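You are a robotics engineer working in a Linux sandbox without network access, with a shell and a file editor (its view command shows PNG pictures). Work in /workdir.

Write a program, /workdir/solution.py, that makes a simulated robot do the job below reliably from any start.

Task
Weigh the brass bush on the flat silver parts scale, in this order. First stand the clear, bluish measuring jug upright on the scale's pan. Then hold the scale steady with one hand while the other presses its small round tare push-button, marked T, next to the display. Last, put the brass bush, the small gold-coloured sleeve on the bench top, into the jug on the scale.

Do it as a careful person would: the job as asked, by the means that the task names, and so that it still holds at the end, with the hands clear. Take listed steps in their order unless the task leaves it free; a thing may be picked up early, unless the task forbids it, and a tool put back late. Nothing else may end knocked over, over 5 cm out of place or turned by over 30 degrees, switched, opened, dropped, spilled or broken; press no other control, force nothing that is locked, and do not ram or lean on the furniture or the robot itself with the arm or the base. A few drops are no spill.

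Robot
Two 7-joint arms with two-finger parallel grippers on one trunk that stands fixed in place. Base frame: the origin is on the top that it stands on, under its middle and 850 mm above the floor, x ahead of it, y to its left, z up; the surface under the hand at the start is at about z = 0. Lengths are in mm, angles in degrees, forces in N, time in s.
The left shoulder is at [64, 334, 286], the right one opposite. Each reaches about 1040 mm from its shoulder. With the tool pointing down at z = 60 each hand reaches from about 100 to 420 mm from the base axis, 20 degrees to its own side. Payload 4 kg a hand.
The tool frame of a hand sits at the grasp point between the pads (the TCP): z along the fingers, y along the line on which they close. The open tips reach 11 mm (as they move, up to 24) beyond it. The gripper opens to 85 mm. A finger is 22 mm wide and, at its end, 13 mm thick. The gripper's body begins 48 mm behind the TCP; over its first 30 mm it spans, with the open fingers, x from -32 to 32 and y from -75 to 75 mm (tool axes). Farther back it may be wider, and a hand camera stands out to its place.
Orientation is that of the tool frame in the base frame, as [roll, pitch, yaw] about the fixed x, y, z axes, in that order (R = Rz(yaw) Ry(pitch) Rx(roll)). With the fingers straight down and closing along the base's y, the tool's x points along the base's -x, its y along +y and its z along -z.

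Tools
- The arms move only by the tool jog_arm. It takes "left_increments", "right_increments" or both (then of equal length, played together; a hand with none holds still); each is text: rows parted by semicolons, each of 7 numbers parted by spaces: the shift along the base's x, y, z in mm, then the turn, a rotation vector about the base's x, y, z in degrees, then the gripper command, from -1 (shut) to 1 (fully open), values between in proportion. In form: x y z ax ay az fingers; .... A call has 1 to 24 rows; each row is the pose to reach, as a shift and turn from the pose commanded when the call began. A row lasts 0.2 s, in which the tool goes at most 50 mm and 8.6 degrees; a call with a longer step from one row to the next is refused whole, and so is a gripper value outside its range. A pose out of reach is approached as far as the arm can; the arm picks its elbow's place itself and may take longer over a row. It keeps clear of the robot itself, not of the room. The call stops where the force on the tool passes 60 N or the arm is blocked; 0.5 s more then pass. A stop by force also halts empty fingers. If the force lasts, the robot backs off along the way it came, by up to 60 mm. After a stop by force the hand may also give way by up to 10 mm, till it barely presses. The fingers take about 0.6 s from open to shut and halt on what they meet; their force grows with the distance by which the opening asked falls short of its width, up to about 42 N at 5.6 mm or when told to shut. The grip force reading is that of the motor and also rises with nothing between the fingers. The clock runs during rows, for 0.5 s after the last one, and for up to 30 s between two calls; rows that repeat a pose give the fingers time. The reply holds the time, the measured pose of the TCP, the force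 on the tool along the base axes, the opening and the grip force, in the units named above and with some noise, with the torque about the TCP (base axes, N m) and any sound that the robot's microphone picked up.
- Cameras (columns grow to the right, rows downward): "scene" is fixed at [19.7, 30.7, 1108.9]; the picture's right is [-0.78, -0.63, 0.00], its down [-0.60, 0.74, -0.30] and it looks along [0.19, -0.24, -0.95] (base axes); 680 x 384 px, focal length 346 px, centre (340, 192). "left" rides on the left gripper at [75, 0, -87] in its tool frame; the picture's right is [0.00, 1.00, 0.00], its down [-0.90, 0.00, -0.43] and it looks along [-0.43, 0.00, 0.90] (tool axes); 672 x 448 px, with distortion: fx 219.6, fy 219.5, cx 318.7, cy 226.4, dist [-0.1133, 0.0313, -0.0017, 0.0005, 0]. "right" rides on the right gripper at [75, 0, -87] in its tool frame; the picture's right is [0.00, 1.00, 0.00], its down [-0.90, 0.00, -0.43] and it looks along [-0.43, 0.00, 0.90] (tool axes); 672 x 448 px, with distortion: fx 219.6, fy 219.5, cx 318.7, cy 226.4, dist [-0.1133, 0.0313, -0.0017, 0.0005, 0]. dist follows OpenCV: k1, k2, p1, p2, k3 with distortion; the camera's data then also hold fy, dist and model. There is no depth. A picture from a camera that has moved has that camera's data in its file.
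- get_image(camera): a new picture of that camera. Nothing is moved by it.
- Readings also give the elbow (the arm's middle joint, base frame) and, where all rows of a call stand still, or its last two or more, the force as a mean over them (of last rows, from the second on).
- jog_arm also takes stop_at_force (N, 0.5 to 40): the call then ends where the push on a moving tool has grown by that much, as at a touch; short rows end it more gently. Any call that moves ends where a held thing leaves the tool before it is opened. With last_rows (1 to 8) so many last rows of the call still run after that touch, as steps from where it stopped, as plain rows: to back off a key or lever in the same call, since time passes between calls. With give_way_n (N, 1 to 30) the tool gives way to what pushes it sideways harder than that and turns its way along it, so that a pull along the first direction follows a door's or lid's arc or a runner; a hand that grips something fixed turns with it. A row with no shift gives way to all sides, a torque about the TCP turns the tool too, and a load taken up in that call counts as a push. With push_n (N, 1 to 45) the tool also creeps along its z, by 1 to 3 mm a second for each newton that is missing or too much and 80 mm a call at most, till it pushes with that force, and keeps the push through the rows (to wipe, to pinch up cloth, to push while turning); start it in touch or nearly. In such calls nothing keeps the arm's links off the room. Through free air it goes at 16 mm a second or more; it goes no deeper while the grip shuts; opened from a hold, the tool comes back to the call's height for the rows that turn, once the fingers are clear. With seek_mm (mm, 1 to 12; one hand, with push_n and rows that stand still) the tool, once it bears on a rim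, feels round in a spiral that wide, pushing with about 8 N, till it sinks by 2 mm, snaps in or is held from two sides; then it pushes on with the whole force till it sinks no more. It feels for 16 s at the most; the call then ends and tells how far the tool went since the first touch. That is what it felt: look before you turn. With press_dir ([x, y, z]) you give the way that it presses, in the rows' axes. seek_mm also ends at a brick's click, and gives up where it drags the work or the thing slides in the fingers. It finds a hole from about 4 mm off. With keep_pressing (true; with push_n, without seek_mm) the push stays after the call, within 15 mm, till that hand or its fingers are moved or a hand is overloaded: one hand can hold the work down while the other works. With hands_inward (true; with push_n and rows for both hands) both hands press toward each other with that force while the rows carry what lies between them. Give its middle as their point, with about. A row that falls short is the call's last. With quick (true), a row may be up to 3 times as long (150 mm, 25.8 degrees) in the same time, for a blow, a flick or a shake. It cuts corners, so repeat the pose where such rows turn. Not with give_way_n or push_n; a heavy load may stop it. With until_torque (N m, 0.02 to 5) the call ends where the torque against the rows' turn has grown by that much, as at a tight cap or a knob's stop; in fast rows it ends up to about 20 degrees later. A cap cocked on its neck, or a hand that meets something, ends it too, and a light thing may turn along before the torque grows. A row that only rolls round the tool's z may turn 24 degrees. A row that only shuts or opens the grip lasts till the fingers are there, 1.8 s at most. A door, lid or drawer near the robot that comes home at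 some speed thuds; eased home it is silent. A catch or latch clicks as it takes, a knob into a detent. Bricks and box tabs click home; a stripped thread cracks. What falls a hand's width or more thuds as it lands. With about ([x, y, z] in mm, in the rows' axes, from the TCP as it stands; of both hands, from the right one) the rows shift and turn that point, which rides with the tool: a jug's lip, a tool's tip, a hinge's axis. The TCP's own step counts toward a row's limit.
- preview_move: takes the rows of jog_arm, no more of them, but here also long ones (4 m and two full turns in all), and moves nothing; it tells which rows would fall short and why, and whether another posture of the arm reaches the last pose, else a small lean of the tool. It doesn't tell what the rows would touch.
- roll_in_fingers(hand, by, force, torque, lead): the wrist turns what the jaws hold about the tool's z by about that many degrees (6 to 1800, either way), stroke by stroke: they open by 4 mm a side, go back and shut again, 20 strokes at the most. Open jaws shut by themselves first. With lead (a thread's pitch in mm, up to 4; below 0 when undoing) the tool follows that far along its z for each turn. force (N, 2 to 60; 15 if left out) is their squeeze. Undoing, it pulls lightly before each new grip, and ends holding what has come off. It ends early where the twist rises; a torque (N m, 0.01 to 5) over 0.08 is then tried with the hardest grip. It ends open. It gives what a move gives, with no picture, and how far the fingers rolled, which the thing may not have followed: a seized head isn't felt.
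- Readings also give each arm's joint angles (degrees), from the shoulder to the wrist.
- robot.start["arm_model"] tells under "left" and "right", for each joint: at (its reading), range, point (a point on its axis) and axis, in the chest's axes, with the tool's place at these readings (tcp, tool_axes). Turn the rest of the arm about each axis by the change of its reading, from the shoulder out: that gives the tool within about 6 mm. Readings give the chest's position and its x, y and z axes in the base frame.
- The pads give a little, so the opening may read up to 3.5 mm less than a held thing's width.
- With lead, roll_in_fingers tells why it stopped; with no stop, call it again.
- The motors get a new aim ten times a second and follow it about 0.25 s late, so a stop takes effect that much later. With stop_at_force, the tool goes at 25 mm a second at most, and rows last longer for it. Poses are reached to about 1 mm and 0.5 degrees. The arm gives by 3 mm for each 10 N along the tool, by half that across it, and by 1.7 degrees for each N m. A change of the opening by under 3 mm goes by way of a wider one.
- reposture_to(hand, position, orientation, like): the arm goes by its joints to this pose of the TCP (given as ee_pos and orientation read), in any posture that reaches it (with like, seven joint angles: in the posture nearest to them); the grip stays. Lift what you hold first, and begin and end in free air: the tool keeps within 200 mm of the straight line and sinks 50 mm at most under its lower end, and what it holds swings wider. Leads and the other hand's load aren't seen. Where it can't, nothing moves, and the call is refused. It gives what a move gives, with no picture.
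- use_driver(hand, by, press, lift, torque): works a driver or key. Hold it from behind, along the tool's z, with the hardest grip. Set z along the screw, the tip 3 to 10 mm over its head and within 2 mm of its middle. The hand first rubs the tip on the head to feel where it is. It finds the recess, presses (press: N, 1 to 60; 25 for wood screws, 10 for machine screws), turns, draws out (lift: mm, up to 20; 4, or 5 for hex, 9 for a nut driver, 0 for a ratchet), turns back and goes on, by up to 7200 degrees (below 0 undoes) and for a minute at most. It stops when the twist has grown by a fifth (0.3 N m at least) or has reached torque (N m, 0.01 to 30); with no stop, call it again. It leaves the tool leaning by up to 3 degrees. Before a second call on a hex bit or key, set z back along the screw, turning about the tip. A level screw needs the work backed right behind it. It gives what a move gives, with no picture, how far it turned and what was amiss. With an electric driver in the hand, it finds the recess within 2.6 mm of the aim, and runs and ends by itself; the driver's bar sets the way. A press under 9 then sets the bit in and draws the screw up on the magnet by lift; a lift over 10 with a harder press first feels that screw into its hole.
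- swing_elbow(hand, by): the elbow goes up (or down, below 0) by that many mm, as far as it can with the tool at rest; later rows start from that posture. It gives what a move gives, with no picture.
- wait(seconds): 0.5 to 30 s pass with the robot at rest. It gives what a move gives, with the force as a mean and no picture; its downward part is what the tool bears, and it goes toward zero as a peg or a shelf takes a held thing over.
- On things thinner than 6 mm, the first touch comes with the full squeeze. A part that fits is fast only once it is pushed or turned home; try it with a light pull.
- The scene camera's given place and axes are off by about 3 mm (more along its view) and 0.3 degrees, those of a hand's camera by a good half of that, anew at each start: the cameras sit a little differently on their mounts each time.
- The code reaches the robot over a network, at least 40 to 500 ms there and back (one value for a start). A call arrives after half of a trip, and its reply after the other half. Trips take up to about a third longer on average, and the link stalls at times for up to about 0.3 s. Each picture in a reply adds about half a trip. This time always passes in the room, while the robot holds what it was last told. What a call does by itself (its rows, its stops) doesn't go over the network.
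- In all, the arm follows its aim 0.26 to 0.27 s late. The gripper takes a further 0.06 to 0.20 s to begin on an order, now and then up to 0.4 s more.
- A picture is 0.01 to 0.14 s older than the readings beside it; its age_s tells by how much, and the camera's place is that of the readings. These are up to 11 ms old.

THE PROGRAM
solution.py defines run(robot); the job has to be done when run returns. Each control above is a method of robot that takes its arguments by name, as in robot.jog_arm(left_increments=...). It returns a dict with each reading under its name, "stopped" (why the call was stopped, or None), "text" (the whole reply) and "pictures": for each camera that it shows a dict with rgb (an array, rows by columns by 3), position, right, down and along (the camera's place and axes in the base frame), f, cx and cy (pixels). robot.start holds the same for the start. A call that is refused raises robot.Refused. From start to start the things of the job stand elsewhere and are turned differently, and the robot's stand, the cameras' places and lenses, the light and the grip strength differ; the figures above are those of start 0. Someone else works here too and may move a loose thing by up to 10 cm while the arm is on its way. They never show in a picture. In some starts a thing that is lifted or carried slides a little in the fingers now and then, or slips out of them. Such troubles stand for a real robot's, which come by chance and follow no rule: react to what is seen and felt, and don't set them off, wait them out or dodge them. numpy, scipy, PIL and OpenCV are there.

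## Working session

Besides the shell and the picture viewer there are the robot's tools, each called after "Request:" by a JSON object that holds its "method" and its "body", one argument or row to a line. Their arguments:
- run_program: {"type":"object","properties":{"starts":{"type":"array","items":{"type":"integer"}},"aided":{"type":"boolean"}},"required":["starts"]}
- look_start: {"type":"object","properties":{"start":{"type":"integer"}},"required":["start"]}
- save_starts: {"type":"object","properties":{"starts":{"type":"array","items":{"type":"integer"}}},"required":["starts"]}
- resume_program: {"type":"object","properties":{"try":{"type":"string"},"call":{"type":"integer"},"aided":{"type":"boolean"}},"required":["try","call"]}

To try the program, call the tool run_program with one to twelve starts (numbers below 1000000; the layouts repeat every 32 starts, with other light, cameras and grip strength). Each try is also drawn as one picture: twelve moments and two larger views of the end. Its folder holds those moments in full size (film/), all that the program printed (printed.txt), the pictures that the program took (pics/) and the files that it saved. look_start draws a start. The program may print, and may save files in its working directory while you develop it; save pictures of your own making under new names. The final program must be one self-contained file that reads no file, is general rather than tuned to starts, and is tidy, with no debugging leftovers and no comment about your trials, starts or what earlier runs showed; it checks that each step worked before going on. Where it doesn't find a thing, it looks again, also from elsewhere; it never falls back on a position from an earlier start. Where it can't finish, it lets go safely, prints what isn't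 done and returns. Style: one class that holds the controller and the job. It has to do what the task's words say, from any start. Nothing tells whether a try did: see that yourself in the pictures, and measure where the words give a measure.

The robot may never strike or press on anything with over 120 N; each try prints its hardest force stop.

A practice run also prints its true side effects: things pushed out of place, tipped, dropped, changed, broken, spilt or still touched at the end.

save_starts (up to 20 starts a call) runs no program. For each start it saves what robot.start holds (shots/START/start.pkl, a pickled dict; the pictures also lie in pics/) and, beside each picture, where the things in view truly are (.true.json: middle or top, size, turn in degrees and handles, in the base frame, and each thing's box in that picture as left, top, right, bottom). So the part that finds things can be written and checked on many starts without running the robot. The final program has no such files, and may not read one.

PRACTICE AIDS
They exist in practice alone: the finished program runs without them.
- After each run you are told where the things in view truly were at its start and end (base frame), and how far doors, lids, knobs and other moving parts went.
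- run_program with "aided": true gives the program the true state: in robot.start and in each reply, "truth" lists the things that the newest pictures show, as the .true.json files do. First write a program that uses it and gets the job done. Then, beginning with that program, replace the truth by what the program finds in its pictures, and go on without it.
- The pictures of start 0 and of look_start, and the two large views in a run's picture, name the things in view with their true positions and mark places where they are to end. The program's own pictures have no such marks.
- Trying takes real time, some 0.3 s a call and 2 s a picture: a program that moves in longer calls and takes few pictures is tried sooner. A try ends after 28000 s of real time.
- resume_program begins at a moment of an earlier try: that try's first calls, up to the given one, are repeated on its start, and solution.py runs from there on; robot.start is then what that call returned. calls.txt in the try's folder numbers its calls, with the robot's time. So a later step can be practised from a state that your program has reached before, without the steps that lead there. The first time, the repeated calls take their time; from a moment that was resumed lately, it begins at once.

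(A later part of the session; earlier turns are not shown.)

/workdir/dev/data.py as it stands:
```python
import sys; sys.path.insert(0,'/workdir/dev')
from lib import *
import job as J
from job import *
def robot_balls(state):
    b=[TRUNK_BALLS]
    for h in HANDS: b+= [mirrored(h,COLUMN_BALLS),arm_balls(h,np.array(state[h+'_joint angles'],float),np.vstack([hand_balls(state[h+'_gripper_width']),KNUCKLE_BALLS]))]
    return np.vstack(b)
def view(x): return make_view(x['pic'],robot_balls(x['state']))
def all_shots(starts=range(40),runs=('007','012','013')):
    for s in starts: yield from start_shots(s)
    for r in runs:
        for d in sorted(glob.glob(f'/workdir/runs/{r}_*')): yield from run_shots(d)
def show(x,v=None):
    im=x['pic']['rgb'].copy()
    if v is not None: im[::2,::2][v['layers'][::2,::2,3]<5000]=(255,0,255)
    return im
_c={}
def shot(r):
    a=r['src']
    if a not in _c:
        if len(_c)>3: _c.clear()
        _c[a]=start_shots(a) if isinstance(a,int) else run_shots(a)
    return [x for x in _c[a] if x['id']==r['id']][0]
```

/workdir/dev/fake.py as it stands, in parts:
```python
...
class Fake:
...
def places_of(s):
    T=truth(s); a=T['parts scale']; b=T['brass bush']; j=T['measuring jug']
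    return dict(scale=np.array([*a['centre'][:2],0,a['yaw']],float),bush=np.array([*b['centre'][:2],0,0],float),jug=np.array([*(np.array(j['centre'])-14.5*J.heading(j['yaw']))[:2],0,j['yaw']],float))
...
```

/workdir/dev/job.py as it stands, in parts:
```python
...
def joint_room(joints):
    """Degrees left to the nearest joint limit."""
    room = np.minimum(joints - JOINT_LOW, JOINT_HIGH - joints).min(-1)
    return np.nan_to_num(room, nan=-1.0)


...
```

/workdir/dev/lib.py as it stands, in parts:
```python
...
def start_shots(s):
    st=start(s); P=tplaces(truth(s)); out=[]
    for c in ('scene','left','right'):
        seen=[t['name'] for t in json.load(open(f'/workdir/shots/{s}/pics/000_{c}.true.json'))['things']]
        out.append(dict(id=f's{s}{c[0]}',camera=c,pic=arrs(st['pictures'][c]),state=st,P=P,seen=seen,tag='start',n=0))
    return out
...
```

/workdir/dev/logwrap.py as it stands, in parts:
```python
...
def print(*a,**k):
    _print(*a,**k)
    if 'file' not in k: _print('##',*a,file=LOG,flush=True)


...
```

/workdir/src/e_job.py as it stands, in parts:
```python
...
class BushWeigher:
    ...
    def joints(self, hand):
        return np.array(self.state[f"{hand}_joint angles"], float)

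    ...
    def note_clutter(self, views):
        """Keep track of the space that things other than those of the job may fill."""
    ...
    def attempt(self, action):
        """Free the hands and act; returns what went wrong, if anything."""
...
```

```bash
cd /workdir; export OMP_NUM_THREADS=1 OPENBLAS_NUM_THREADS=1
cat > dev/t12.py <<'EOF'
from fake import *
np.set_printoptions(precision=0,suppress=True,linewidth=220)
P=dict(scale=np.array([286,-504,0,81.]),jug=np.array([120,0,0,-132.]),bush=np.array([248,-714,0,0.]))
class D(Off):
    dbg=False
    def low_route(s,h,g):
        s.dbg=s.load[h]['name']=='jug'; r=super().low_route(h,g); s.dbg=False; print('lr',h,s.joints(h),g,r[0]); return r
    def gap(s,h,j):
        g=super().gap(h,j)
        if s.dbg: print('   ',g[::max(len(g)//25,1)],J.joint_room(j).min().round())
        return g
for v in (True,False):
    r=Fake({'left':[-17,0,8,90,0,90,135],'right':[52,8,-2,95,-4,78,-158]},P); o=D(r); o.views=[view(x) for x in start_shots(22)] if v else None
    if v: o.places=places_of(22); o.lost=set(); o.note_clutter(o.views); o.notes=[]
    o.attempt(o.do_next_step); print(o.notes)
EOF
python3 dev/t12.py | head -70
```

```text
    [-22. -14.  -5.   5.  16.  26.  37.  47.  57.  67.  67.  73.  70.  65.  58.  51.  45.  38.  31.  24.  18.  11.   5.  -1.  -1.  -2.  -2.  -2.  -2.  -1.   1.   3.   6.   9.  12.  16.  20.  20.  33.  46.  59.  72.  85.
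  98. 110. 123.] 3.0
    [-22. -18. -12.  -3.   8.  19.  30.  42.  51.  51.  46.  42.  37.  33.  29.  26.  20.  12.   4.  -3.  -9. -15. -21. -25. -25. -30. -34. -37. -40. -40. -39. -37. -33. -28. -22. -16.  -9.  -1.  -1.  16.  34.  52.  70.
  88. 105. 123.] -2.0
    [-22. -11.  -0.  11.  23.  34.  45.  56.  67.  77.  87.  87.  95.  90.  85.  80.  75.  70.  65.  60.  55.  51.  46.  41.  41.  41.  41.  41.  41.  41.  42.  43.  44.  45.  46.  48.  48.  56.  64.  73.  81.  89.  98.
 106. 115. 123.] 9.0
    [-22. -25.  -8.  13.  29.  22.  10.  -1. -10. -19. -29. -39. -48. -52. -37. -37. -50. -62. -50. -30. -10.   5.  36.  70. 105.] -6.0
    [-22.  -9.   4.  18.  31.  44.  56.  69.  81.  93. 105. 115. 115. 115. 115. 115. 113. 110. 108. 105. 103. 100.  98.  98.  96.  95.  93.  92.  90.  89.  88.  87.  87.  86.  86.  89.  92.  96.  99. 103. 107. 111. 115.
 119. 123.] 17.0
    [-22.  -7.   8.  24.  39.  54.  69.  84.  98. 113. 127. 132. 132. 132. 133. 134. 136. 137. 138. 139. 140. 141. 141. 141. 141. 140. 140. 139. 138. 137. 136. 135. 132. 132. 131. 129. 128. 126. 126. 125. 124. 124. 123.
 123. 123.] 23.0
    [-22.  -3.  15.  34.  50.  66.  83. 100. 118. 137. 145. 146. 147. 147. 149. 150. 152. 153. 155. 156. 158. 159. 159. 158. 157. 155. 154. 152. 151. 149. 148. 148. 147. 146. 145. 145. 144. 143. 142. 141. 140. 135. 131.
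 127. 123.] 23.0
lr right [ 66.   9.  -0. 122.  -6.  47. -15.] [-52.  11.   0. 120.  -4.  52.  46.] 17.62721351264666
    [-22. -14.  -4.   7.  18.  29.  41.  52.  62.  73.  73.  67.  59.  52.  44.  37.  30.  23.  16.   9.   3.  -3.  -8.  -8.  -6.  -2.   2.   7.  12.  18.  24.  31.  38.  45.  53.  53.  69.  85. 101. 114. 127. 138. 142.] 6.0
    [-22. -17.  -9.   1.  13.  25.  35.  46.  54.  54.  51.  46.  37.  28.  19.  10.   2.  -7. -15. -23. -31. -38. -45. -52. -52. -52. -49. -43. -36. -27. -19. -10.  -0.   9.  19.  28.  32.  32.  49.  67.  84. 102. 119.
 137. 142.] 0.0
    [-22. -11.   0.  12.  24.  35.  47.  58.  69.  79.  90.  90.  87.  81.  76.  71.  66.  61.  56.  52.  48.  44.  41.  41.  42.  44.  47.  49.  53.  56.  60.  65.  69.  74.  74.  86.  97. 108. 120. 131. 136. 140. 142.] 12.0
    [-22. -24. -21. -12.  -3.   8.  20.  34.  26.  26.  21.  16.  12.   7.   4.   0.  -7. -15. -22. -28. -31. -35. -37. -38. -39. -43. -43. -45. -46. -51. -52. -49. -43. -35. -25. -20. -16. -12.  -6.  -0.  -0.  19.  39.
  58.  77.  97. 116. 135. 142.] -4.0
    [-22.  -9.   4.  17.  30.  43.  56.  69.  81.  93. 105. 117. 117. 117. 115. 112. 110. 108. 106. 104. 103. 101. 100. 100. 100. 100. 100. 100. 100. 101. 102. 103. 105. 106. 106. 111. 117. 122. 128. 134. 137. 139. 140.
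 141. 142.] 19.0
    [-22. -37. -30.  -7.  24.   4.   1. -10. -22. -33. -44. -53. -61. -67. -73. -86. -89. -93. -78. -63. -63. -66. -52. -31. -20.  17.  55.  94. 134.] -7.0
    [-22.  -6.  10.  27.  43.  59.  75.  91. 107. 123. 136. 137. 137. 138. 140. 141. 142. 142. 143. 144. 145. 146. 146. 145. 145. 144. 144. 144. 143. 143. 143. 142. 142. 142. 142. 142. 142. 142. 142. 142. 142. 142. 142.
 142.] 23.0
    [-22.  -4.  14.  33.  51.  68.  86. 104. 122. 142. 147. 149. 150. 150. 152. 154. 155. 157. 159. 161. 163. 164. 164. 163. 162. 160. 159. 158. 156. 155. 154. 154. 153. 152. 151. 150. 149. 148. 147. 146. 145. 144. 143.
 142.] 23.0
lr right [ 66.   9.  -0. 122.  -6.  47. -15.] [-46.  14.  -0. 116.  -2.  54.  69.] 16.024780912795244
    [-22. -15.  -7.   2.  12.  22.  32.  41.  51.  61.  61.  71.  67.  63.  59.  55.  52.  48.  45.  41.  38.  34.  30.  25.  25.  23.  21.  20.  18.  17.  16.  15.  14.  13.  12.  12.  12.  12.  12.  22.  33.  45.  57.
  69.  81.  93. 105.] 1.0
    [-22. -20. -15.  -8.   1.  11.  22.  33.  45.  45.  47.  42.  36.  31.  25.  20.  15.  11.   6.   1.  -3.  -7. -12. -16. -16. -10.  -5.  -1.  -4.  -8. -11. -14. -17. -19. -21. -23. -23. -23. -22. -22.  -5.  12.  30.
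  49.  67.  86. 105.] -3.0
    [-22. -12.  -1.  10.  21.  32.  43.  53.  63.  73.  83.  83.  95.  96.  94.  92.  89.  86.  81.  76.  72.  67.  63.  59.  59.  57.  56.  55.  54.  53.  51.  50.  49.  49.  48.  47.  46.  46.  52.  57.  63.  69.  74.
  80.  86.  92.  99. 105.] 7.0
    [-22. -30. -16.   4.  28.  22.  12.  -0. -14. -27. -40. -53. -65. -70. -55. -40. -32. -28. -42. -58. -60. -52. -18.  22.  62. 105.] -6.0
    [-22.  -9.   4.  17.  30.  43.  56.  68.  80.  92. 104. 112. 112. 111. 111. 111. 111. 110. 110. 110. 109. 109. 109. 109. 109. 107. 105. 103. 101.  99.  98.  96.  94.  92.  90.  88.  88.  89.  91.  92.  93.  95.  96.
  98. 100. 101. 103. 105.] 14.0
    [-22. -47. -46. -27.   2.   2.  -7. -23. -36. -46. -64. -81. -93. -81. -65. -57. -73. -80. -81. -76. -63. -56. -54. -42. -37. -22.  -2.  28.  64. 105.] -6.0
    [-22.  -7.   9.  24.  39.  54.  68.  80.  93. 106. 118. 128. 128. 128. 129. 130. 131. 131. 132. 133. 134. 134. 135. 135. 134. 133. 132. 130. 129. 128. 127. 126. 125. 123. 123. 123. 123. 123. 122. 122. 120. 117. 115.
 112. 110. 107. 105.] 20.0
    [-22.  -3.  16.  34.  47.  62.  79.  95. 113. 130. 143. 144. 145. 145. 146. 147. 149. 150. 151. 153. 154. 155. 155. 154. 152. 151. 149. 148. 146. 145. 143. 142. 142. 141. 140. 138. 137. 135. 133. 131. 129. 128. 124.
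 118. 111. 105.] 20.0
lr right [ 66.   9.  -0. 122.  -6.  47. -15.] [-56.   7.  -0. 125.  -5.  49.  21.] 20.493572156669284
    [-22. -14.  -3.   8.  19.  31.  42.  54.  63.  68.  68.  60.  53.  46.  39.  32.  26.  21.  16.  12.   8.   5.   3.   3.   9.  16.  24.  33.  42.  50.  54.  56.  59.  62.  62.  75.  89. 102. 116. 130. 141. 126.] 8.0
    [-22. -17.  -8.   3.  16.  26.  37.  48.  53.  53.  44.  35.  26.  17.   9.   0.  -8. -15. -22. -29. -35. -39. -43. -44. -44. -36. -27. -17.  -7.   2.  11.  13.  16.  20.  24.  29.  34.  34.  52.  70.  88. 106. 124.
 140. 126.] 2.0
    [-22. -11.  -0.  11.  23.  35.  47.  58.  69.  80.  89.  89.  84.  79.  74.  70.  66.  62.  59.  57.  55.  53.  52.  52.  56.  60.  65.  70.  76.  82.  88.  91.  92.  93.  93. 100. 107. 115. 123. 132. 140. 141. 126.] 14.0
    [-22. -23. -15.  -4.   7.  21.  37.  29.  29.  25.  21.  17.   7.  -3. -12. -21. -29. -37. -45. -50. -53. -54. -55. -54. -50. -54. -54. -53. -50. -46. -40. -37. -36. -33. -28. -23. -16.  -9.  -1.   8.   8.  27.  47.
  66.  85. 104. 122. 140. 126.] -3.0
    [-22.  -9.   3.  16.  29.  42.  54.  67.  80.  92. 104. 116. 116. 117. 115. 113. 112. 111. 110. 110. 111. 112. 112. 113. 114. 117. 119. 122. 125. 129. 133. 131. 131. 133. 135. 137. 140. 141. 141. 142. 138. 126.] 21.0
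    [-22. -32. -21.  10.  23.   5.  -6. -15. -23. -33. -41. -49. -56. -66. -70. -80. -86. -73. -65. -58. -63. -55. -42. -26. -17.  22.  61. 100. 139.] -6.0
    [-22.  -8.   7.  21.  36.  50.  65.  79.  94. 108. 123. 137. 141. 141. 142. 143. 144. 145. 146. 147. 148. 150. 150. 149. 149. 148. 148. 147. 147. 146. 146. 146. 146. 145. 145. 145. 145. 145. 144. 144. 135. 126.] 23.0
    [-22.  -6.  10.  27.  43.  60.  77.  94. 111. 128. 145. 150. 152. 153. 153. 155. 158. 160. 162. 164. 164. 164. 164. 164. 164. 164. 163. 161. 159. 158. 158. 157. 155. 154. 153. 152. 151. 150. 148. 147. 140. 132. 126.] 23.0
lr right [ 66.   9.  -0. 122.  -6.  47. -15.] [-40.  15.  -0. 115.   0.  55.  91.] 15.950586990324801
['jug:r 0,18,-24', 'c16', 'put:r 0,26,136']
    [-22. -14.  -5.   5.  16.  26.  37.  47.  57.  67.  67.  73.  70.  65.  58.  51.  45.  38.  31.  24.  18.  11.   5.  -1.  -1.  -2.  -2.  -2.  -2.  -1.   1.   3.   6.   9.  12.  16.  20.  20.  33.  46.  59.  72.  85.
  98. 110. 123.] 3.0
    [-22. -18. -12.  -3.   8.  19.  30.  42.  51.  51.  46.  42.  37.  33.  29.  26.  20.  12.   4.  -3.  -9. -15. -21. -25. -25. -30. -34. -37. -40. -40. -39. -37. -33. -28. -22. -16.  -9.  -1.  -1.  16.  34.  52.  70.
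  88. 105. 123.] -2.0
    [-22. -11.  -0.  11.  23.  34.  45.  56.  67.  77.  87.  87.  95.  90.  85.  80.  75.  70.  65.  60.  55.  51.  46.  41.  41.  41.  41.  41.  41.  41.  42.  43.  44.  45.  46.  48.  48.  56.  64.  73.  81.  89.  98.
 106. 115. 123.] 9.0
    [-22. -25.  -8.  13.  29.  22.  10.  -1. -10. -19. -29. -39. -48. -52. -37. -37. -50. -62. -50. -30. -10.   5.  36.  70. 105.] -6.0
    [-22.  -9.   4.  18.  31.  44.  56.  69.  81.  93. 105. 115. 115. 115. 115. 115. 113. 110. 108. 105. 103. 100.  98.  98.  96.  95.  93.  92.  90.  89.  88.  87.  87.  86.  86.  89.  92.  96.  99. 103. 107. 111. 115.
 119. 123.] 17.0
    [-22.  -7.   8.  24.  39.  54.  69.  84.  98. 113. 127. 132. 132. 132. 133. 134. 136. 137. 138. 139. 140. 141. 141. 141. 141. 140. 140. 139. 138. 137. 136. 135. 132. 132. 131. 129. 128. 126. 126. 125. 124. 124. 123.
 123. 123.] 23.0
    [-22.  -3.  15.  34.  50.  66.  83. 100. 118. 137. 145. 146. 147. 147. 149. 150. 152. 153. 155. 156. 158. 159. 159. 158. 157. 155. 154. 152. 151. 149. 148. 148. 147. 146. 145. 145. 144. 143. 142. 141. 140. 135. 131.
 127. 123.] 23.0
lr right [ 66.   9.  -0. 122.  -6.  47. -15.] [-52.  11.   0. 120.  -4.  52.  46.] 17.62721351264666
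    [-22. -14.  -4.   7.  18.  29.  41.  52.  62.  73.  73.  67.  59.  52.  44.  37.  30.  23.  16.   9.   3.  -3.  -8.  -8.  -6.  -2.   2.   7.  12.  18.  24.  31.  38.  45.  53.  53.  69.  85. 101. 114. 127. 138. 142.] 6.0
```

Request:
{"method": "run_program", "body": {
  "starts": [160,161,162,163,164,165,166,167,169,170,171,172]
}}

```text
start 160: the program ran to its end; ended at 171 s after 87 calls; force stops 0; side effects: none; picture: runs/018_start160/film.png
truly, at the start (base frame, mm): measuring jug middle [323.0, -461.0, 73.0], turned -11.0 degrees; parts scale pan top [213.0, -67.0, 18.0], turned -101.0 degrees; parts scale middle [195.0, -63.0, 9.0], turned -101.0 degrees; parts scale tare button middle [100.0, -100.0, 19.0], slid to -0.0 (shut 0.0, open 2.0); brass bush middle [131.0, 180.0, 16.0], turned 55.0 degrees; jug top [309.0, -458.0, 4.0], turned -11.0 degrees; spray degreaser trigger middle [657.0, -36.0, 225.0], turned to -0.0 degrees (shut 0.0, open 20.0); spray degreaser middle [670.0, -70.0, 135.0], turned -70.0 degrees; rubber stamp middle [530.0, -50.0, 39.0], turned -90.0 degrees; ten millimetre gauge block middle [540.0, 61.0, 5.0], turned -83.0 degrees; steel parts dish middle [460.0, -270.0, 21.0], turned -90.0 degrees; twenty millimetre gauge block middle [540.0, 109.0, 5.0], turned -87.0 degrees; wing nut middle [634.0, -218.0, 24.0], turned -157.0 degrees
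truly, at the end (base frame, mm): measuring jug middle [227.0, -70.0, 91.0], turned -9.0 degrees; parts scale pan top [213.0, -67.0, 18.0], turned -101.0 degrees; parts scale middle [195.0, -63.0, 9.0], turned -101.0 degrees; parts scale tare button middle [100.0, -100.0, 19.0], slid to -0.0 (shut 0.0, open 2.0); brass bush middle [210.0, -67.0, 38.0], turned -44.0 degrees; jug top [213.0, -68.0, 22.0], turned -9.0 degrees; orange blank middle [330.0, 410.0, 69.0], turned 30.0 degrees; orange blank middle [330.0, 670.0, 69.0], turned 70.0 degrees; green plug gauge middle [520.0, 390.0, 64.0], turned -90.0 degrees; lid middle [670.0, -620.0, 210.0], turned -90.0 degrees; washer middle [510.0, -468.0, 1.0], turned -90.0 degrees; orange blank middle [522.0, 682.0, 73.0], turned -10.0 degrees; washer middle [510.0, -400.0, 1.0], turned -90.0 degrees; washer middle [521.0, -434.0, 1.0], turned -90.0 degrees; red plug gauge middle [540.0, 290.0, 64.0], turned -90.0 degrees; steel parts dish middle [460.0, -270.0, 21.0], turned -90.0 degrees
truly, parts that move: parts scale tare button slides from 0 (shut) to 2 (open) mm: -0 at the start, -0 to 1.6 on the way, -0 at the end; spray degreaser trigger turns from 0 (shut) to 20 (open) degrees: -0 at the start, -0 to -0 on the way, -0 at the end
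rear hold
Done.

start 161: the program ran to its end; ended at 189 s after 92 calls; force stops 0; side effects: none; picture: runs/018_start161/film.png
truly, at the start (base frame, mm): measuring jug middle [254.0, -61.0, 73.0], turned 111.0 degrees; parts scale pan top [219.0, -611.0, 18.0], turned 103.0 degrees; parts scale middle [237.0, -607.0, 9.0], turned 103.0 degrees; parts scale tare button middle [309.0, -534.0, 19.0], slid to -0.0 (shut 0.0, open 2.0); brass bush middle [51.0, -711.0, 16.0], turned 96.0 degrees; jug top [259.0, -75.0, 4.0], turned 111.0 degrees
truly, at the end (base frame, mm): measuring jug middle [207.0, -607.0, 91.0], turned 165.0 degrees; parts scale middle [237.0, -607.0, 9.0], turned 103.0 degrees; parts scale tare button middle [309.0, -534.0, 19.0], slid to -0.0 (shut 0.0, open 2.0); brass bush middle [225.0, -612.0, 38.0], turned 122.0 degrees
truly, parts that move: parts scale tare button slides from 0 (shut) to 2 (open) mm: -0 at the start, -0 to 1.6 on the way, -0 at the end; right bench drawer slides from 0 (shut) to 380 (open) mm: 0 at the start, 0 to 0 on the way, 0 at the end; left bench drawer slides from 0 (shut) to 380 (open) mm: 0 at the start, 0 to 0 on the way, 0 at the end
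Setback: the jug is not where it was seen before.
lookout right display0
Done.

start 162: the program ran to its end; ended at 163 s after 85 calls; force stops 0; side effects: none; picture: runs/018_start162/film.png
truly, at the start (base frame, mm): measuring jug middle [203.0, -180.0, 73.0], turned 150.0 degrees; parts scale pan top [263.0, -551.0, 18.0], turned 133.0 degrees; parts scale middle [276.0, -539.0, 9.0], turned 133.0 degrees; parts scale tare button middle [301.0, -440.0, 19.0], slid to -0.0 (shut 0.0, open 2.0); brass bush middle [45.0, -637.0, 16.0], turned -132.0 degrees; jug top [216.0, -187.0, 4.0], turned 150.0 degrees
truly, at the end (base frame, mm): measuring jug middle [248.0, -545.0, 91.0], turned 166.0 degrees; parts scale pan top [263.0, -551.0, 18.0], turned 133.0 degrees; parts scale middle [276.0, -539.0, 9.0], turned 133.0 degrees; parts scale tare button middle [301.0, -440.0, 19.0], slid to -0.0 (shut 0.0, open 2.0); brass bush middle [266.0, -550.0, 38.0], turned -19.0 degrees; jug top [263.0, -549.0, 22.0], turned 166.0 degrees
truly, parts that move: parts scale tare button slides from 0 (shut) to 2 (open) mm: -0 at the start, -0 to 1.4 on the way, -0 at the end; left bench drawer slides from 0 (shut) to 380 (open) mm: 0 at the start, 0 to 0 on the way, 0 at the end; spray degreaser trigger turns from 0 (shut) to 20 (open) degrees: -0 at the start, -0 to -0 on the way, -0 at the end
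Done.

start 163: the program ran to its end; ended at 169 s after 87 calls; force stops 0; side effects: none; picture: runs/018_start163/film.png
truly, at the start (base frame, mm): measuring jug middle [132.0, 94.0, 73.0], turned -92.0 degrees; parts scale pan top [171.0, -119.0, 18.0], turned 93.0 degrees; parts scale middle [189.0, -118.0, 9.0], turned 93.0 degrees; parts scale tare button middle [272.0, -59.0, 19.0], slid to -0.0 (shut 0.0, open 2.0); brass bush middle [243.0, -268.0, 16.0], turned -43.0 degrees; jug top [133.0, 109.0, 4.0], turned -92.0 degrees
truly, at the end (base frame, mm): measuring jug middle [155.0, -120.0, 91.0], turned 180.0 degrees; parts scale pan top [171.0, -119.0, 18.0], turned 93.0 degrees; parts scale middle [189.0, -118.0, 9.0], turned 93.0 degrees; parts scale tare button middle [272.0, -59.0, 19.0], slid to -0.0 (shut 0.0, open 2.0); brass bush middle [172.0, -130.0, 38.0], turned 63.0 degrees; jug top [169.0, -120.0, 22.0], turned 180.0 degrees
truly, parts that move: parts scale tare button slides from 0 (shut) to 2 (open) mm: -0 at the start, -0 to 1.6 on the way, -0 at the end; right bench drawer slides from 0 (shut) to 380 (open) mm: 0 at the start, 0 to 0 on the way, 0 at the end; spray degreaser trigger turns from 0 (shut) to 20 (open) degrees: -0 at the start, -0 to -0 on the way, -0 at the end
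Setback: the jug is not where it was seen before.
Done.

start 164: the program ran to its end; ended at 158 s after 87 calls; force stops 0; side effects: none; picture: runs/018_start164/film.png
truly, at the start (base frame, mm): measuring jug middle [271.0, 232.0, 73.0], turned 27.0 degrees; parts scale pan top [188.0, -105.0, 18.0], turned 125.0 degrees; parts scale middle [203.0, -95.0, 9.0], turned 125.0 degrees; parts scale tare button middle [243.0, -1.0, 19.0], slid to -0.0 (shut 0.0, open 2.0); brass bush middle [177.0, -293.0, 16.0], turned 134.0 degrees; jug top [258.0, 225.0, 4.0], turned 27.0 degrees
truly, at the end (base frame, mm): measuring jug middle [187.0, -121.0, 91.0], turned -89.0 degrees; parts scale pan top [188.0, -105.0, 18.0], turned 125.0 degrees; parts scale middle [203.0, -95.0, 9.0], turned 125.0 degrees; parts scale tare button middle [243.0, -1.0, 19.0], slid to -0.0 (shut 0.0, open 2.0); brass bush middle [192.0, -102.0, 38.0], turned 166.0 degrees; jug top [187.0, -106.0, 22.0], turned -89.0 degrees
truly, parts that move: parts scale tare button slides from 0 (shut) to 2 (open) mm: -0 at the start, -0 to 1.7 on the way, -0 at the end
Setback: the bush is not where it was seen before.
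Done.

start 165: the program ran to its end; ended at 165 s after 87 calls; force stops 0; side effects: none; picture: runs/018_start165/film.png
truly, at the start (base frame, mm): measuring jug middle [177.0, -61.0, 73.0], turned 26.0 degrees; parts scale pan top [267.0, 135.0, 18.0], turned -90.0 degrees; parts scale middle [249.0, 135.0, 9.0], turned -90.0 degrees; parts scale tare button middle [163.0, 80.0, 19.0], slid to -0.0 (shut 0.0, open 2.0); brass bush middle [404.0, 177.0, 16.0], turned -88.0 degrees; jug top [164.0, -67.0, 4.0], turned 26.0 degrees; spray degreaser trigger middle [657.0, 114.0, 225.0], turned to -0.0 degrees (shut 0.0, open 20.0); steel parts dish middle [460.0, -120.0, 21.0], turned -90.0 degrees; spray degreaser middle [670.0, 80.0, 135.0], turned -70.0 degrees; rubber stamp middle [530.0, 100.0, 39.0], turned -90.0 degrees; nut middle [615.0, -92.0, 18.0], turned -121.0 degrees; wing nut middle [634.0, -68.0, 24.0], turned -157.0 degrees; washer middle [622.0, -123.0, 15.0], turned 128.0 degrees; bolt middle [648.0, -98.0, 23.0], turned 90.0 degrees; inspection card middle [430.0, 300.0, 1.0], turned -90.0 degrees; steel parts dish middle [650.0, -100.0, 21.0], turned -90.0 degrees
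truly, at the end (base frame, mm): measuring jug middle [283.0, 136.0, 91.0], turned 2.0 degrees; parts scale pan top [267.0, 135.0, 18.0], turned -90.0 degrees; parts scale middle [249.0, 135.0, 9.0], turned -90.0 degrees; parts scale tare button middle [163.0, 80.0, 19.0], slid to -0.0 (shut 0.0, open 2.0); brass bush middle [266.0, 139.0, 38.0], turned -65.0 degrees; jug top [269.0, 135.0, 22.0], turned 2.0 degrees; orange blank middle [330.0, 560.0, 69.0], turned 30.0 degrees; lid middle [670.0, -470.0, 210.0], turned -90.0 degrees; microfibre cloth middle [342.0, -542.0, 3.0]; green plug gauge middle [520.0, 540.0, 64.0], turned -90.0 degrees; red plug gauge middle [540.0, 440.0, 64.0], turned -90.0 degrees; sponge middle [535.0, -480.0, 16.0]; inspection card middle [430.0, 300.0, 1.0], turned -90.0 degrees; aluminium slug middle [550.0, -600.0, 30.0], turned -90.0 degrees; water bottle middle [670.0, -470.0, 107.0], turned -90.0 degrees
truly, parts that move: parts scale tare button slides from 0 (shut) to 2 (open) mm: -0 at the start, -0 to 1.7 on the way, -0 at the end; spray degreaser trigger turns from 0 (shut) to 20 (open) degrees: -0 at the start, -0 to -0 on the way, -0 at the end; right bench drawer slides from 0 (shut) to 380 (open) mm: 0 at the start, 0 to 0 on the way, 0 at the end; left bench drawer slides from 0 (shut) to 380 (open) mm: 0 at the start, 0 to 0 on the way, 0 at the end
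lookout right display0
Done.

start 166: the program ran to its end; ended at 179 s after 89 calls; force stops 0; side effects: none; picture: runs/018_start166/film.png
truly, at the start (base frame, mm): measuring jug middle [179.0, 86.0, 73.0], turned -132.0 degrees; parts scale pan top [262.0, 347.0, 18.0], turned -83.0 degrees; parts scale middle [244.0, 345.0, 9.0], turned -83.0 degrees; parts scale tare button middle [165.0, 280.0, 19.0], slid to -0.0 (shut 0.0, open 2.0); brass bush middle [75.0, 593.0, 16.0], turned -1.0 degrees; jug top [189.0, 97.0, 4.0], turned -132.0 degrees; spray degreaser trigger middle [658.0, 364.0, 225.0], turned to -0.0 degrees (shut 0.0, open 20.0); steel parts dish middle [460.0, 130.0, 21.0], turned -90.0 degrees; washer middle [510.0, 0.0, 1.0], turned -90.0 degrees; inspection card middle [430.0, 550.0, 1.0], turned -90.0 degrees; lid middle [670.0, -220.0, 210.0], turned -90.0 degrees; washer middle [521.0, -34.0, 1.0], turned -90.0 degrees; washer middle [510.0, -68.0, 1.0], turned -90.0 degrees; washer middle [622.0, 127.0, 15.0], turned 128.0 degrees; nut middle [615.0, 158.0, 18.0], turned -121.0 degrees; twenty millimetre gauge block middle [540.0, 509.0, 5.0], turned -87.0 degrees
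truly, at the end (base frame, mm): measuring jug middle [269.0, 335.0, 91.0], turned -52.0 degrees; parts scale pan top [262.0, 347.0, 18.0], turned -83.0 degrees; parts scale middle [244.0, 345.0, 9.0], turned -83.0 degrees; parts scale tare button middle [165.0, 280.0, 19.0], slid to -0.0 (shut 0.0, open 2.0); brass bush middle [252.0, 345.0, 38.0], turned -67.0 degrees; jug top [261.0, 346.0, 22.0], turned -52.0 degrees; spray degreaser trigger middle [658.0, 364.0, 225.0], turned to -0.0 degrees (shut 0.0, open 20.0); inspection card middle [430.0, 550.0, 1.0], turned -90.0 degrees; rubber stamp middle [530.0, 350.0, 39.0], turned -90.0 degrees; microfibre cloth middle [342.0, -292.0, 3.0]; aluminium slug middle [550.0, -350.0, 30.0], turned -90.0 degrees; ten millimetre gauge block middle [540.0, 461.0, 5.0], turned -83.0 degrees; twenty millimetre gauge block middle [540.0, 509.0, 5.0], turned -87.0 degrees; aluminium slug middle [586.0, -405.0, 30.0], turned -90.0 degrees; lid middle [670.0, -220.0, 210.0], turned -90.0 degrees; thirty millimetre gauge block middle [540.0, 557.0, 5.0], turned -91.0 degrees
truly, parts that move: parts scale tare button slides from 0 (shut) to 2 (open) mm: -0 at the start, -0 to 1.5 on the way, -0 at the end; spray degreaser trigger turns from 0 (shut) to 20 (open) degrees: -0 at the start, -0 to -0 on the way, -0 at the end
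Done.

start 167: the program ran to its end; ended at 154 s after 81 calls; force stops 0; side effects: none; picture: runs/018_start167/film.png
truly, at the start (base frame, mm): measuring jug middle [257.0, -280.0, 73.0], turned -37.0 degrees; parts scale pan top [216.0, -69.0, 18.0], turned -95.0 degrees; parts scale middle [198.0, -68.0, 9.0], turned -95.0 degrees; parts scale tare button middle [108.0, -116.0, 19.0], slid to -0.0 (shut 0.0, open 2.0); brass bush middle [84.0, 159.0, 16.0], turned -102.0 degrees; jug top [245.0, -271.0, 4.0], turned -37.0 degrees; spray degreaser trigger middle [657.0, 14.0, 225.0], turned to -0.0 degrees (shut 0.0, open 20.0); spray degreaser middle [670.0, -20.0, 135.0], turned -70.0 degrees; rubber stamp middle [530.0, 0.0, 39.0], turned -90.0 degrees; steel parts dish middle [460.0, -220.0, 21.0], turned -90.0 degrees; lid middle [670.0, -570.0, 210.0], turned -90.0 degrees; wing nut middle [634.0, -168.0, 24.0], turned -157.0 degrees; nut middle [615.0, -192.0, 18.0], turned -121.0 degrees; washer middle [622.0, -223.0, 15.0], turned 128.0 degrees; bolt middle [648.0, -198.0, 23.0], turned 90.0 degrees; ten millimetre gauge block middle [540.0, 111.0, 5.0], turned -83.0 degrees
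truly, at the end (base frame, mm): measuring jug middle [229.0, -73.0, 91.0], turned -6.0 degrees; parts scale pan top [216.0, -69.0, 18.0], turned -95.0 degrees; parts scale middle [198.0, -68.0, 9.0], turned -95.0 degrees; parts scale tare button middle [108.0, -116.0, 19.0], slid to -0.0 (shut 0.0, open 2.0); brass bush middle [213.0, -68.0, 38.0], turned 147.0 degrees; jug top [215.0, -71.0, 22.0], turned -6.0 degrees; orange blank middle [330.0, 460.0, 69.0], turned 30.0 degrees; lid middle [670.0, -570.0, 210.0], turned -90.0 degrees; green plug gauge middle [520.0, 440.0, 64.0], turned -90.0 degrees; orange blank middle [330.0, 720.0, 69.0], turned 70.0 degrees; red plug gauge middle [540.0, 340.0, 64.0], turned -90.0 degrees; washer middle [510.0, -418.0, 1.0], turned -90.0 degrees; microfibre cloth middle [342.0, -642.0, 3.0]; washer middle [521.0, -384.0, 1.0], turned -90.0 degrees; sponge middle [535.0, -580.0, 16.0]; washer middle [510.0, -350.0, 1.0], turned -90.0 degrees
truly, parts that move: parts scale tare button slides from 0 (shut) to 2 (open) mm: -0 at the start, -0 to 1.6 on the way, -0 at the end; spray degreaser trigger turns from 0 (shut) to 20 (open) degrees: -0 at the start, -0 to -0 on the way, -0 at the end
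rear hold
Done.

start 169: the program ran to its end; ended at 194 s after 112 calls; force stops 1, the hardest at 60 N; side effects: none; picture: runs/018_start169/film.png
truly, at the start (base frame, mm): measuring jug middle [234.0, -311.0, 73.0], turned 8.0 degrees; parts scale pan top [221.0, -91.0, 18.0], turned -107.0 degrees; parts scale middle [204.0, -86.0, 9.0], turned -107.0 degrees; parts scale tare button middle [106.0, -113.0, 19.0], slid to -0.0 (shut 0.0, open 2.0); brass bush middle [134.0, 267.0, 16.0], turned -122.0 degrees; jug top [220.0, -313.0, 4.0], turned 8.0 degrees; spray degreaser trigger middle [657.0, -136.0, 225.0], turned to -0.0 degrees (shut 0.0, open 20.0)
truly, at the end (base frame, mm): measuring jug middle [237.0, -88.0, 91.0], turned 9.0 degrees; parts scale pan top [221.0, -91.0, 18.0], turned -107.0 degrees; parts scale middle [204.0, -86.0, 9.0], turned -107.0 degrees; parts scale tare button middle [106.0, -113.0, 19.0], slid to -0.0 (shut 0.0, open 2.0); brass bush middle [219.0, -90.0, 38.0], turned -178.0 degrees; jug top [223.0, -90.0, 22.0], turned 9.0 degrees; orange blank middle [330.0, 570.0, 69.0], turned 70.0 degrees; orange blank middle [330.0, 310.0, 69.0], turned 30.0 degrees; orange blank middle [522.0, 582.0, 73.0], turned -10.0 degrees; steel parts dish middle [460.0, -370.0, 21.0], turned -90.0 degrees; washer middle [510.0, -500.0, 1.0], turned -90.0 degrees; green plug gauge middle [520.0, 290.0, 64.0], turned -90.0 degrees; washer middle [521.0, -534.0, 1.0], turned -90.0 degrees; washer middle [510.0, -568.0, 1.0], turned -90.0 degrees; orange blank middle [655.0, 455.0, 73.0], turned -50.0 degrees
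truly, parts that move: parts scale tare button slides from 0 (shut) to 2 (open) mm: -0 at the start, -0 to 2 on the way, -0 at the end; spray degreaser trigger turns from 0 (shut) to 20 (open) degrees: -0 at the start, -0 to -0 on the way, -0 at the end; left bench drawer slides from 0 (shut) to 380 (open) mm: 0 at the start, 0 to 0 on the way, 0 at the end
rear hold
Setback: the bush slipped out of the right hand.
Setback: the bush slipped out of the right hand.
Done.

start 170: the program ran to its end; ended at 222 s after 107 calls; force stops 0; side effects: none; picture: runs/018_start170/film.png
truly, at the start (base frame, mm): measuring jug middle [244.0, -67.0, 73.0], turned -134.0 degrees; parts scale pan top [267.0, 135.0, 18.0], turned -90.0 degrees; parts scale middle [249.0, 135.0, 9.0], turned -90.0 degrees; parts scale tare button middle [163.0, 80.0, 19.0], slid to -0.0 (shut 0.0, open 2.0); brass bush middle [102.0, 239.0, 16.0], turned -175.0 degrees; jug top [254.0, -56.0, 4.0], turned -134.0 degrees; spray degreaser trigger middle [657.0, 114.0, 225.0], turned to -0.0 degrees (shut 0.0, open 20.0); orange blank middle [330.0, 560.0, 69.0], turned 30.0 degrees; red plug gauge middle [540.0, 440.0, 64.0], turned -90.0 degrees; inspection card middle [430.0, 300.0, 1.0], turned -90.0 degrees; green plug gauge middle [520.0, 540.0, 64.0], turned -90.0 degrees; fifty millimetre gauge block middle [540.0, 355.0, 5.0], turned -95.0 degrees
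truly, at the end (base frame, mm): measuring jug middle [279.0, 130.0, 91.0], turned -34.0 degrees; parts scale pan top [267.0, 135.0, 18.0], turned -90.0 degrees; parts scale middle [249.0, 135.0, 9.0], turned -90.0 degrees; parts scale tare button middle [163.0, 80.0, 19.0], slid to -0.0 (shut 0.0, open 2.0); brass bush middle [256.0, 130.0, 38.0], turned 144.0 degrees; jug top [267.0, 139.0, 22.0], turned -34.0 degrees; orange blank middle [330.0, 560.0, 69.0], turned 30.0 degrees; lid middle [670.0, -470.0, 210.0], turned -90.0 degrees; microfibre cloth middle [342.0, -542.0, 3.0]; green plug gauge middle [520.0, 540.0, 64.0], turned -90.0 degrees; red plug gauge middle [540.0, 440.0, 64.0], turned -90.0 degrees; sponge middle [535.0, -480.0, 16.0]; inspection card middle [430.0, 300.0, 1.0], turned -90.0 degrees; aluminium slug middle [550.0, -600.0, 30.0], turned -90.0 degrees; water bottle middle [670.0, -470.0, 107.0], turned -90.0 degrees
truly, parts that move: parts scale tare button slides from 0 (shut) to 2 (open) mm: -0 at the start, -0 to 1.8 on the way, -0 at the end; spray degreaser trigger turns from 0 (shut) to 20 (open) degrees: -0 at the start, -0 to -0 on the way, -0 at the end; left bench drawer slides from 0 (shut) to 380 (open) mm: 0 at the start, 0 to 0 on the way, 0 at the end
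Setback: the right hand fell short of its aim.
Done.

start 171: the program ran to its end; ended at 191 s after 95 calls; force stops 0; side effects: none; picture: runs/018_start171/film.png
truly, at the start (base frame, mm): measuring jug middle [141.0, -158.0, 73.0], turned -76.0 degrees; parts scale pan top [248.0, 150.0, 18.0], turned -44.0 degrees; parts scale middle [235.0, 137.0, 9.0], turned -44.0 degrees; parts scale tare button middle [214.0, 37.0, 19.0], slid to -0.0 (shut 0.0, open 2.0); brass bush middle [172.0, 358.0, 16.0], turned 123.0 degrees; jug top [137.0, -144.0, 4.0], turned -76.0 degrees; spray degreaser trigger middle [657.0, 64.0, 225.0], turned to -0.0 degrees (shut 0.0, open 20.0); orange blank middle [330.0, 510.0, 69.0], turned 30.0 degrees; red plug gauge middle [540.0, 390.0, 64.0], turned -90.0 degrees; green plug gauge middle [520.0, 490.0, 64.0], turned -90.0 degrees
truly, at the end (base frame, mm): measuring jug middle [261.0, 140.0, 91.0], turned -40.0 degrees; parts scale pan top [248.0, 150.0, 18.0], turned -44.0 degrees; parts scale middle [235.0, 137.0, 9.0], turned -44.0 degrees; parts scale tare button middle [214.0, 37.0, 19.0], slid to -0.0 (shut 0.0, open 2.0); brass bush middle [252.0, 157.0, 38.0], turned 168.0 degrees; jug top [250.0, 149.0, 22.0], turned -40.0 degrees; orange blank middle [330.0, 510.0, 69.0], turned 30.0 degrees; green plug gauge middle [520.0, 490.0, 64.0], turned -90.0 degrees; microfibre cloth middle [342.0, -592.0, 3.0]; red plug gauge middle [540.0, 390.0, 64.0], turned -90.0 degrees; sponge middle [535.0, -530.0, 16.0]; washer middle [510.0, -368.0, 1.0], turned -90.0 degrees
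truly, parts that move: parts scale tare button slides from 0 (shut) to 2 (open) mm: -0 at the start, -0 to 1.6 on the way, -0 at the end; spray degreaser trigger turns from 0 (shut) to 20 (open) degrees: -0 at the start, -0 to -0 on the way, -0 at the end; right bench drawer slides from 0 (shut) to 380 (open) mm: 0 at the start, 0 to 0 on the way, 0 at the end; left bench drawer slides from 0 (shut) to 380 (open) mm: 0 at the start, 0 to 0 on the way, 0 at the end
Setback: the jug is not where it was seen before.
Done.

start 172: the program ran to its end; ended at 165 s after 86 calls; force stops 0; side effects: none; picture: runs/018_start172/film.png
truly, at the start (base frame, mm): measuring jug middle [181.0, 144.0, 73.0], turned -68.0 degrees; parts scale pan top [398.0, 175.0, 18.0], turned -164.0 degrees; parts scale middle [393.0, 192.0, 9.0], turned -164.0 degrees; parts scale tare button middle [317.0, 260.0, 19.0], slid to -0.0 (shut 0.0, open 2.0); brass bush middle [545.0, 71.0, 16.0], turned 28.0 degrees; jug top [176.0, 158.0, 4.0], turned -68.0 degrees; spray degreaser trigger middle [414.0, -308.0, 225.0], turned to -0.0 degrees (shut 0.0, open 20.0); rubber stamp middle [400.0, -180.0, 39.0], turned 180.0 degrees; steel parts dish middle [180.0, -110.0, 21.0], turned 180.0 degrees; spray degreaser middle [380.0, -320.0, 135.0], turned -160.0 degrees; ten millimetre gauge block middle [511.0, -190.0, 5.0], turned -173.0 degrees; inspection card middle [600.0, -80.0, 1.0], turned 180.0 degrees; twenty millimetre gauge block middle [559.0, -190.0, 5.0], turned -177.0 degrees; thirty millimetre gauge block middle [607.0, -190.0, 5.0], turned 179.0 degrees; nut middle [208.0, -265.0, 18.0], turned 149.0 degrees; wing nut middle [232.0, -284.0, 24.0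], turned 113.0 degrees
truly, at the end (base frame, mm): measuring jug middle [402.0, 160.0, 91.0], turned -72.0 degrees; parts scale pan top [398.0, 175.0, 18.0], turned -164.0 degrees; parts scale middle [393.0, 192.0, 9.0], turned -164.0 degrees; parts scale tare button middle [317.0, 260.0, 19.0], slid to -0.0 (shut 0.0, open 2.0); brass bush middle [395.0, 178.0, 38.0], turned 41.0 degrees; jug top [397.0, 174.0, 22.0], turned -72.0 degrees; spray degreaser trigger middle [414.0, -308.0, 225.0], turned to -0.0 degrees (shut 0.0, open 20.0); spray degreaser middle [380.0, -320.0, 135.0], turned -160.0 degrees; nut middle [232.0, -316.0, 18.0], turned -174.0 degrees; washer middle [208.0, -335.0, 15.0], turned -165.0 degrees; nut middle [192.0, -322.0, 23.0], turned 141.0 degrees; wing nut middle [232.0, -284.0, 24.0], turned 113.0 degrees; nut middle [177.0, -328.0, 18.0], turned -83.0 degrees; bolt middle [202.0, -298.0, 23.0], turned 0.0 degrees; steel parts dish middle [200.0, -300.0, 21.0], turned 180.0 degrees; nut middle [208.0, -265.0, 18.0], turned 149.0 degrees
truly, parts that move: parts scale tare button slides from 0 (shut) to 2 (open) mm: -0 at the start, -0 to 1.7 on the way, -0 at the end; spray degreaser trigger turns from 0 (shut) to 20 (open) degrees: -0 at the start, -0 to -0 on the way, -0 at the end; right bench drawer slides from 0 (shut) to 380 (open) mm: 0 at the start, 0 to 0 on the way, 0 at the end
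Setback: the jug is not where it was seen before.
Done.
```

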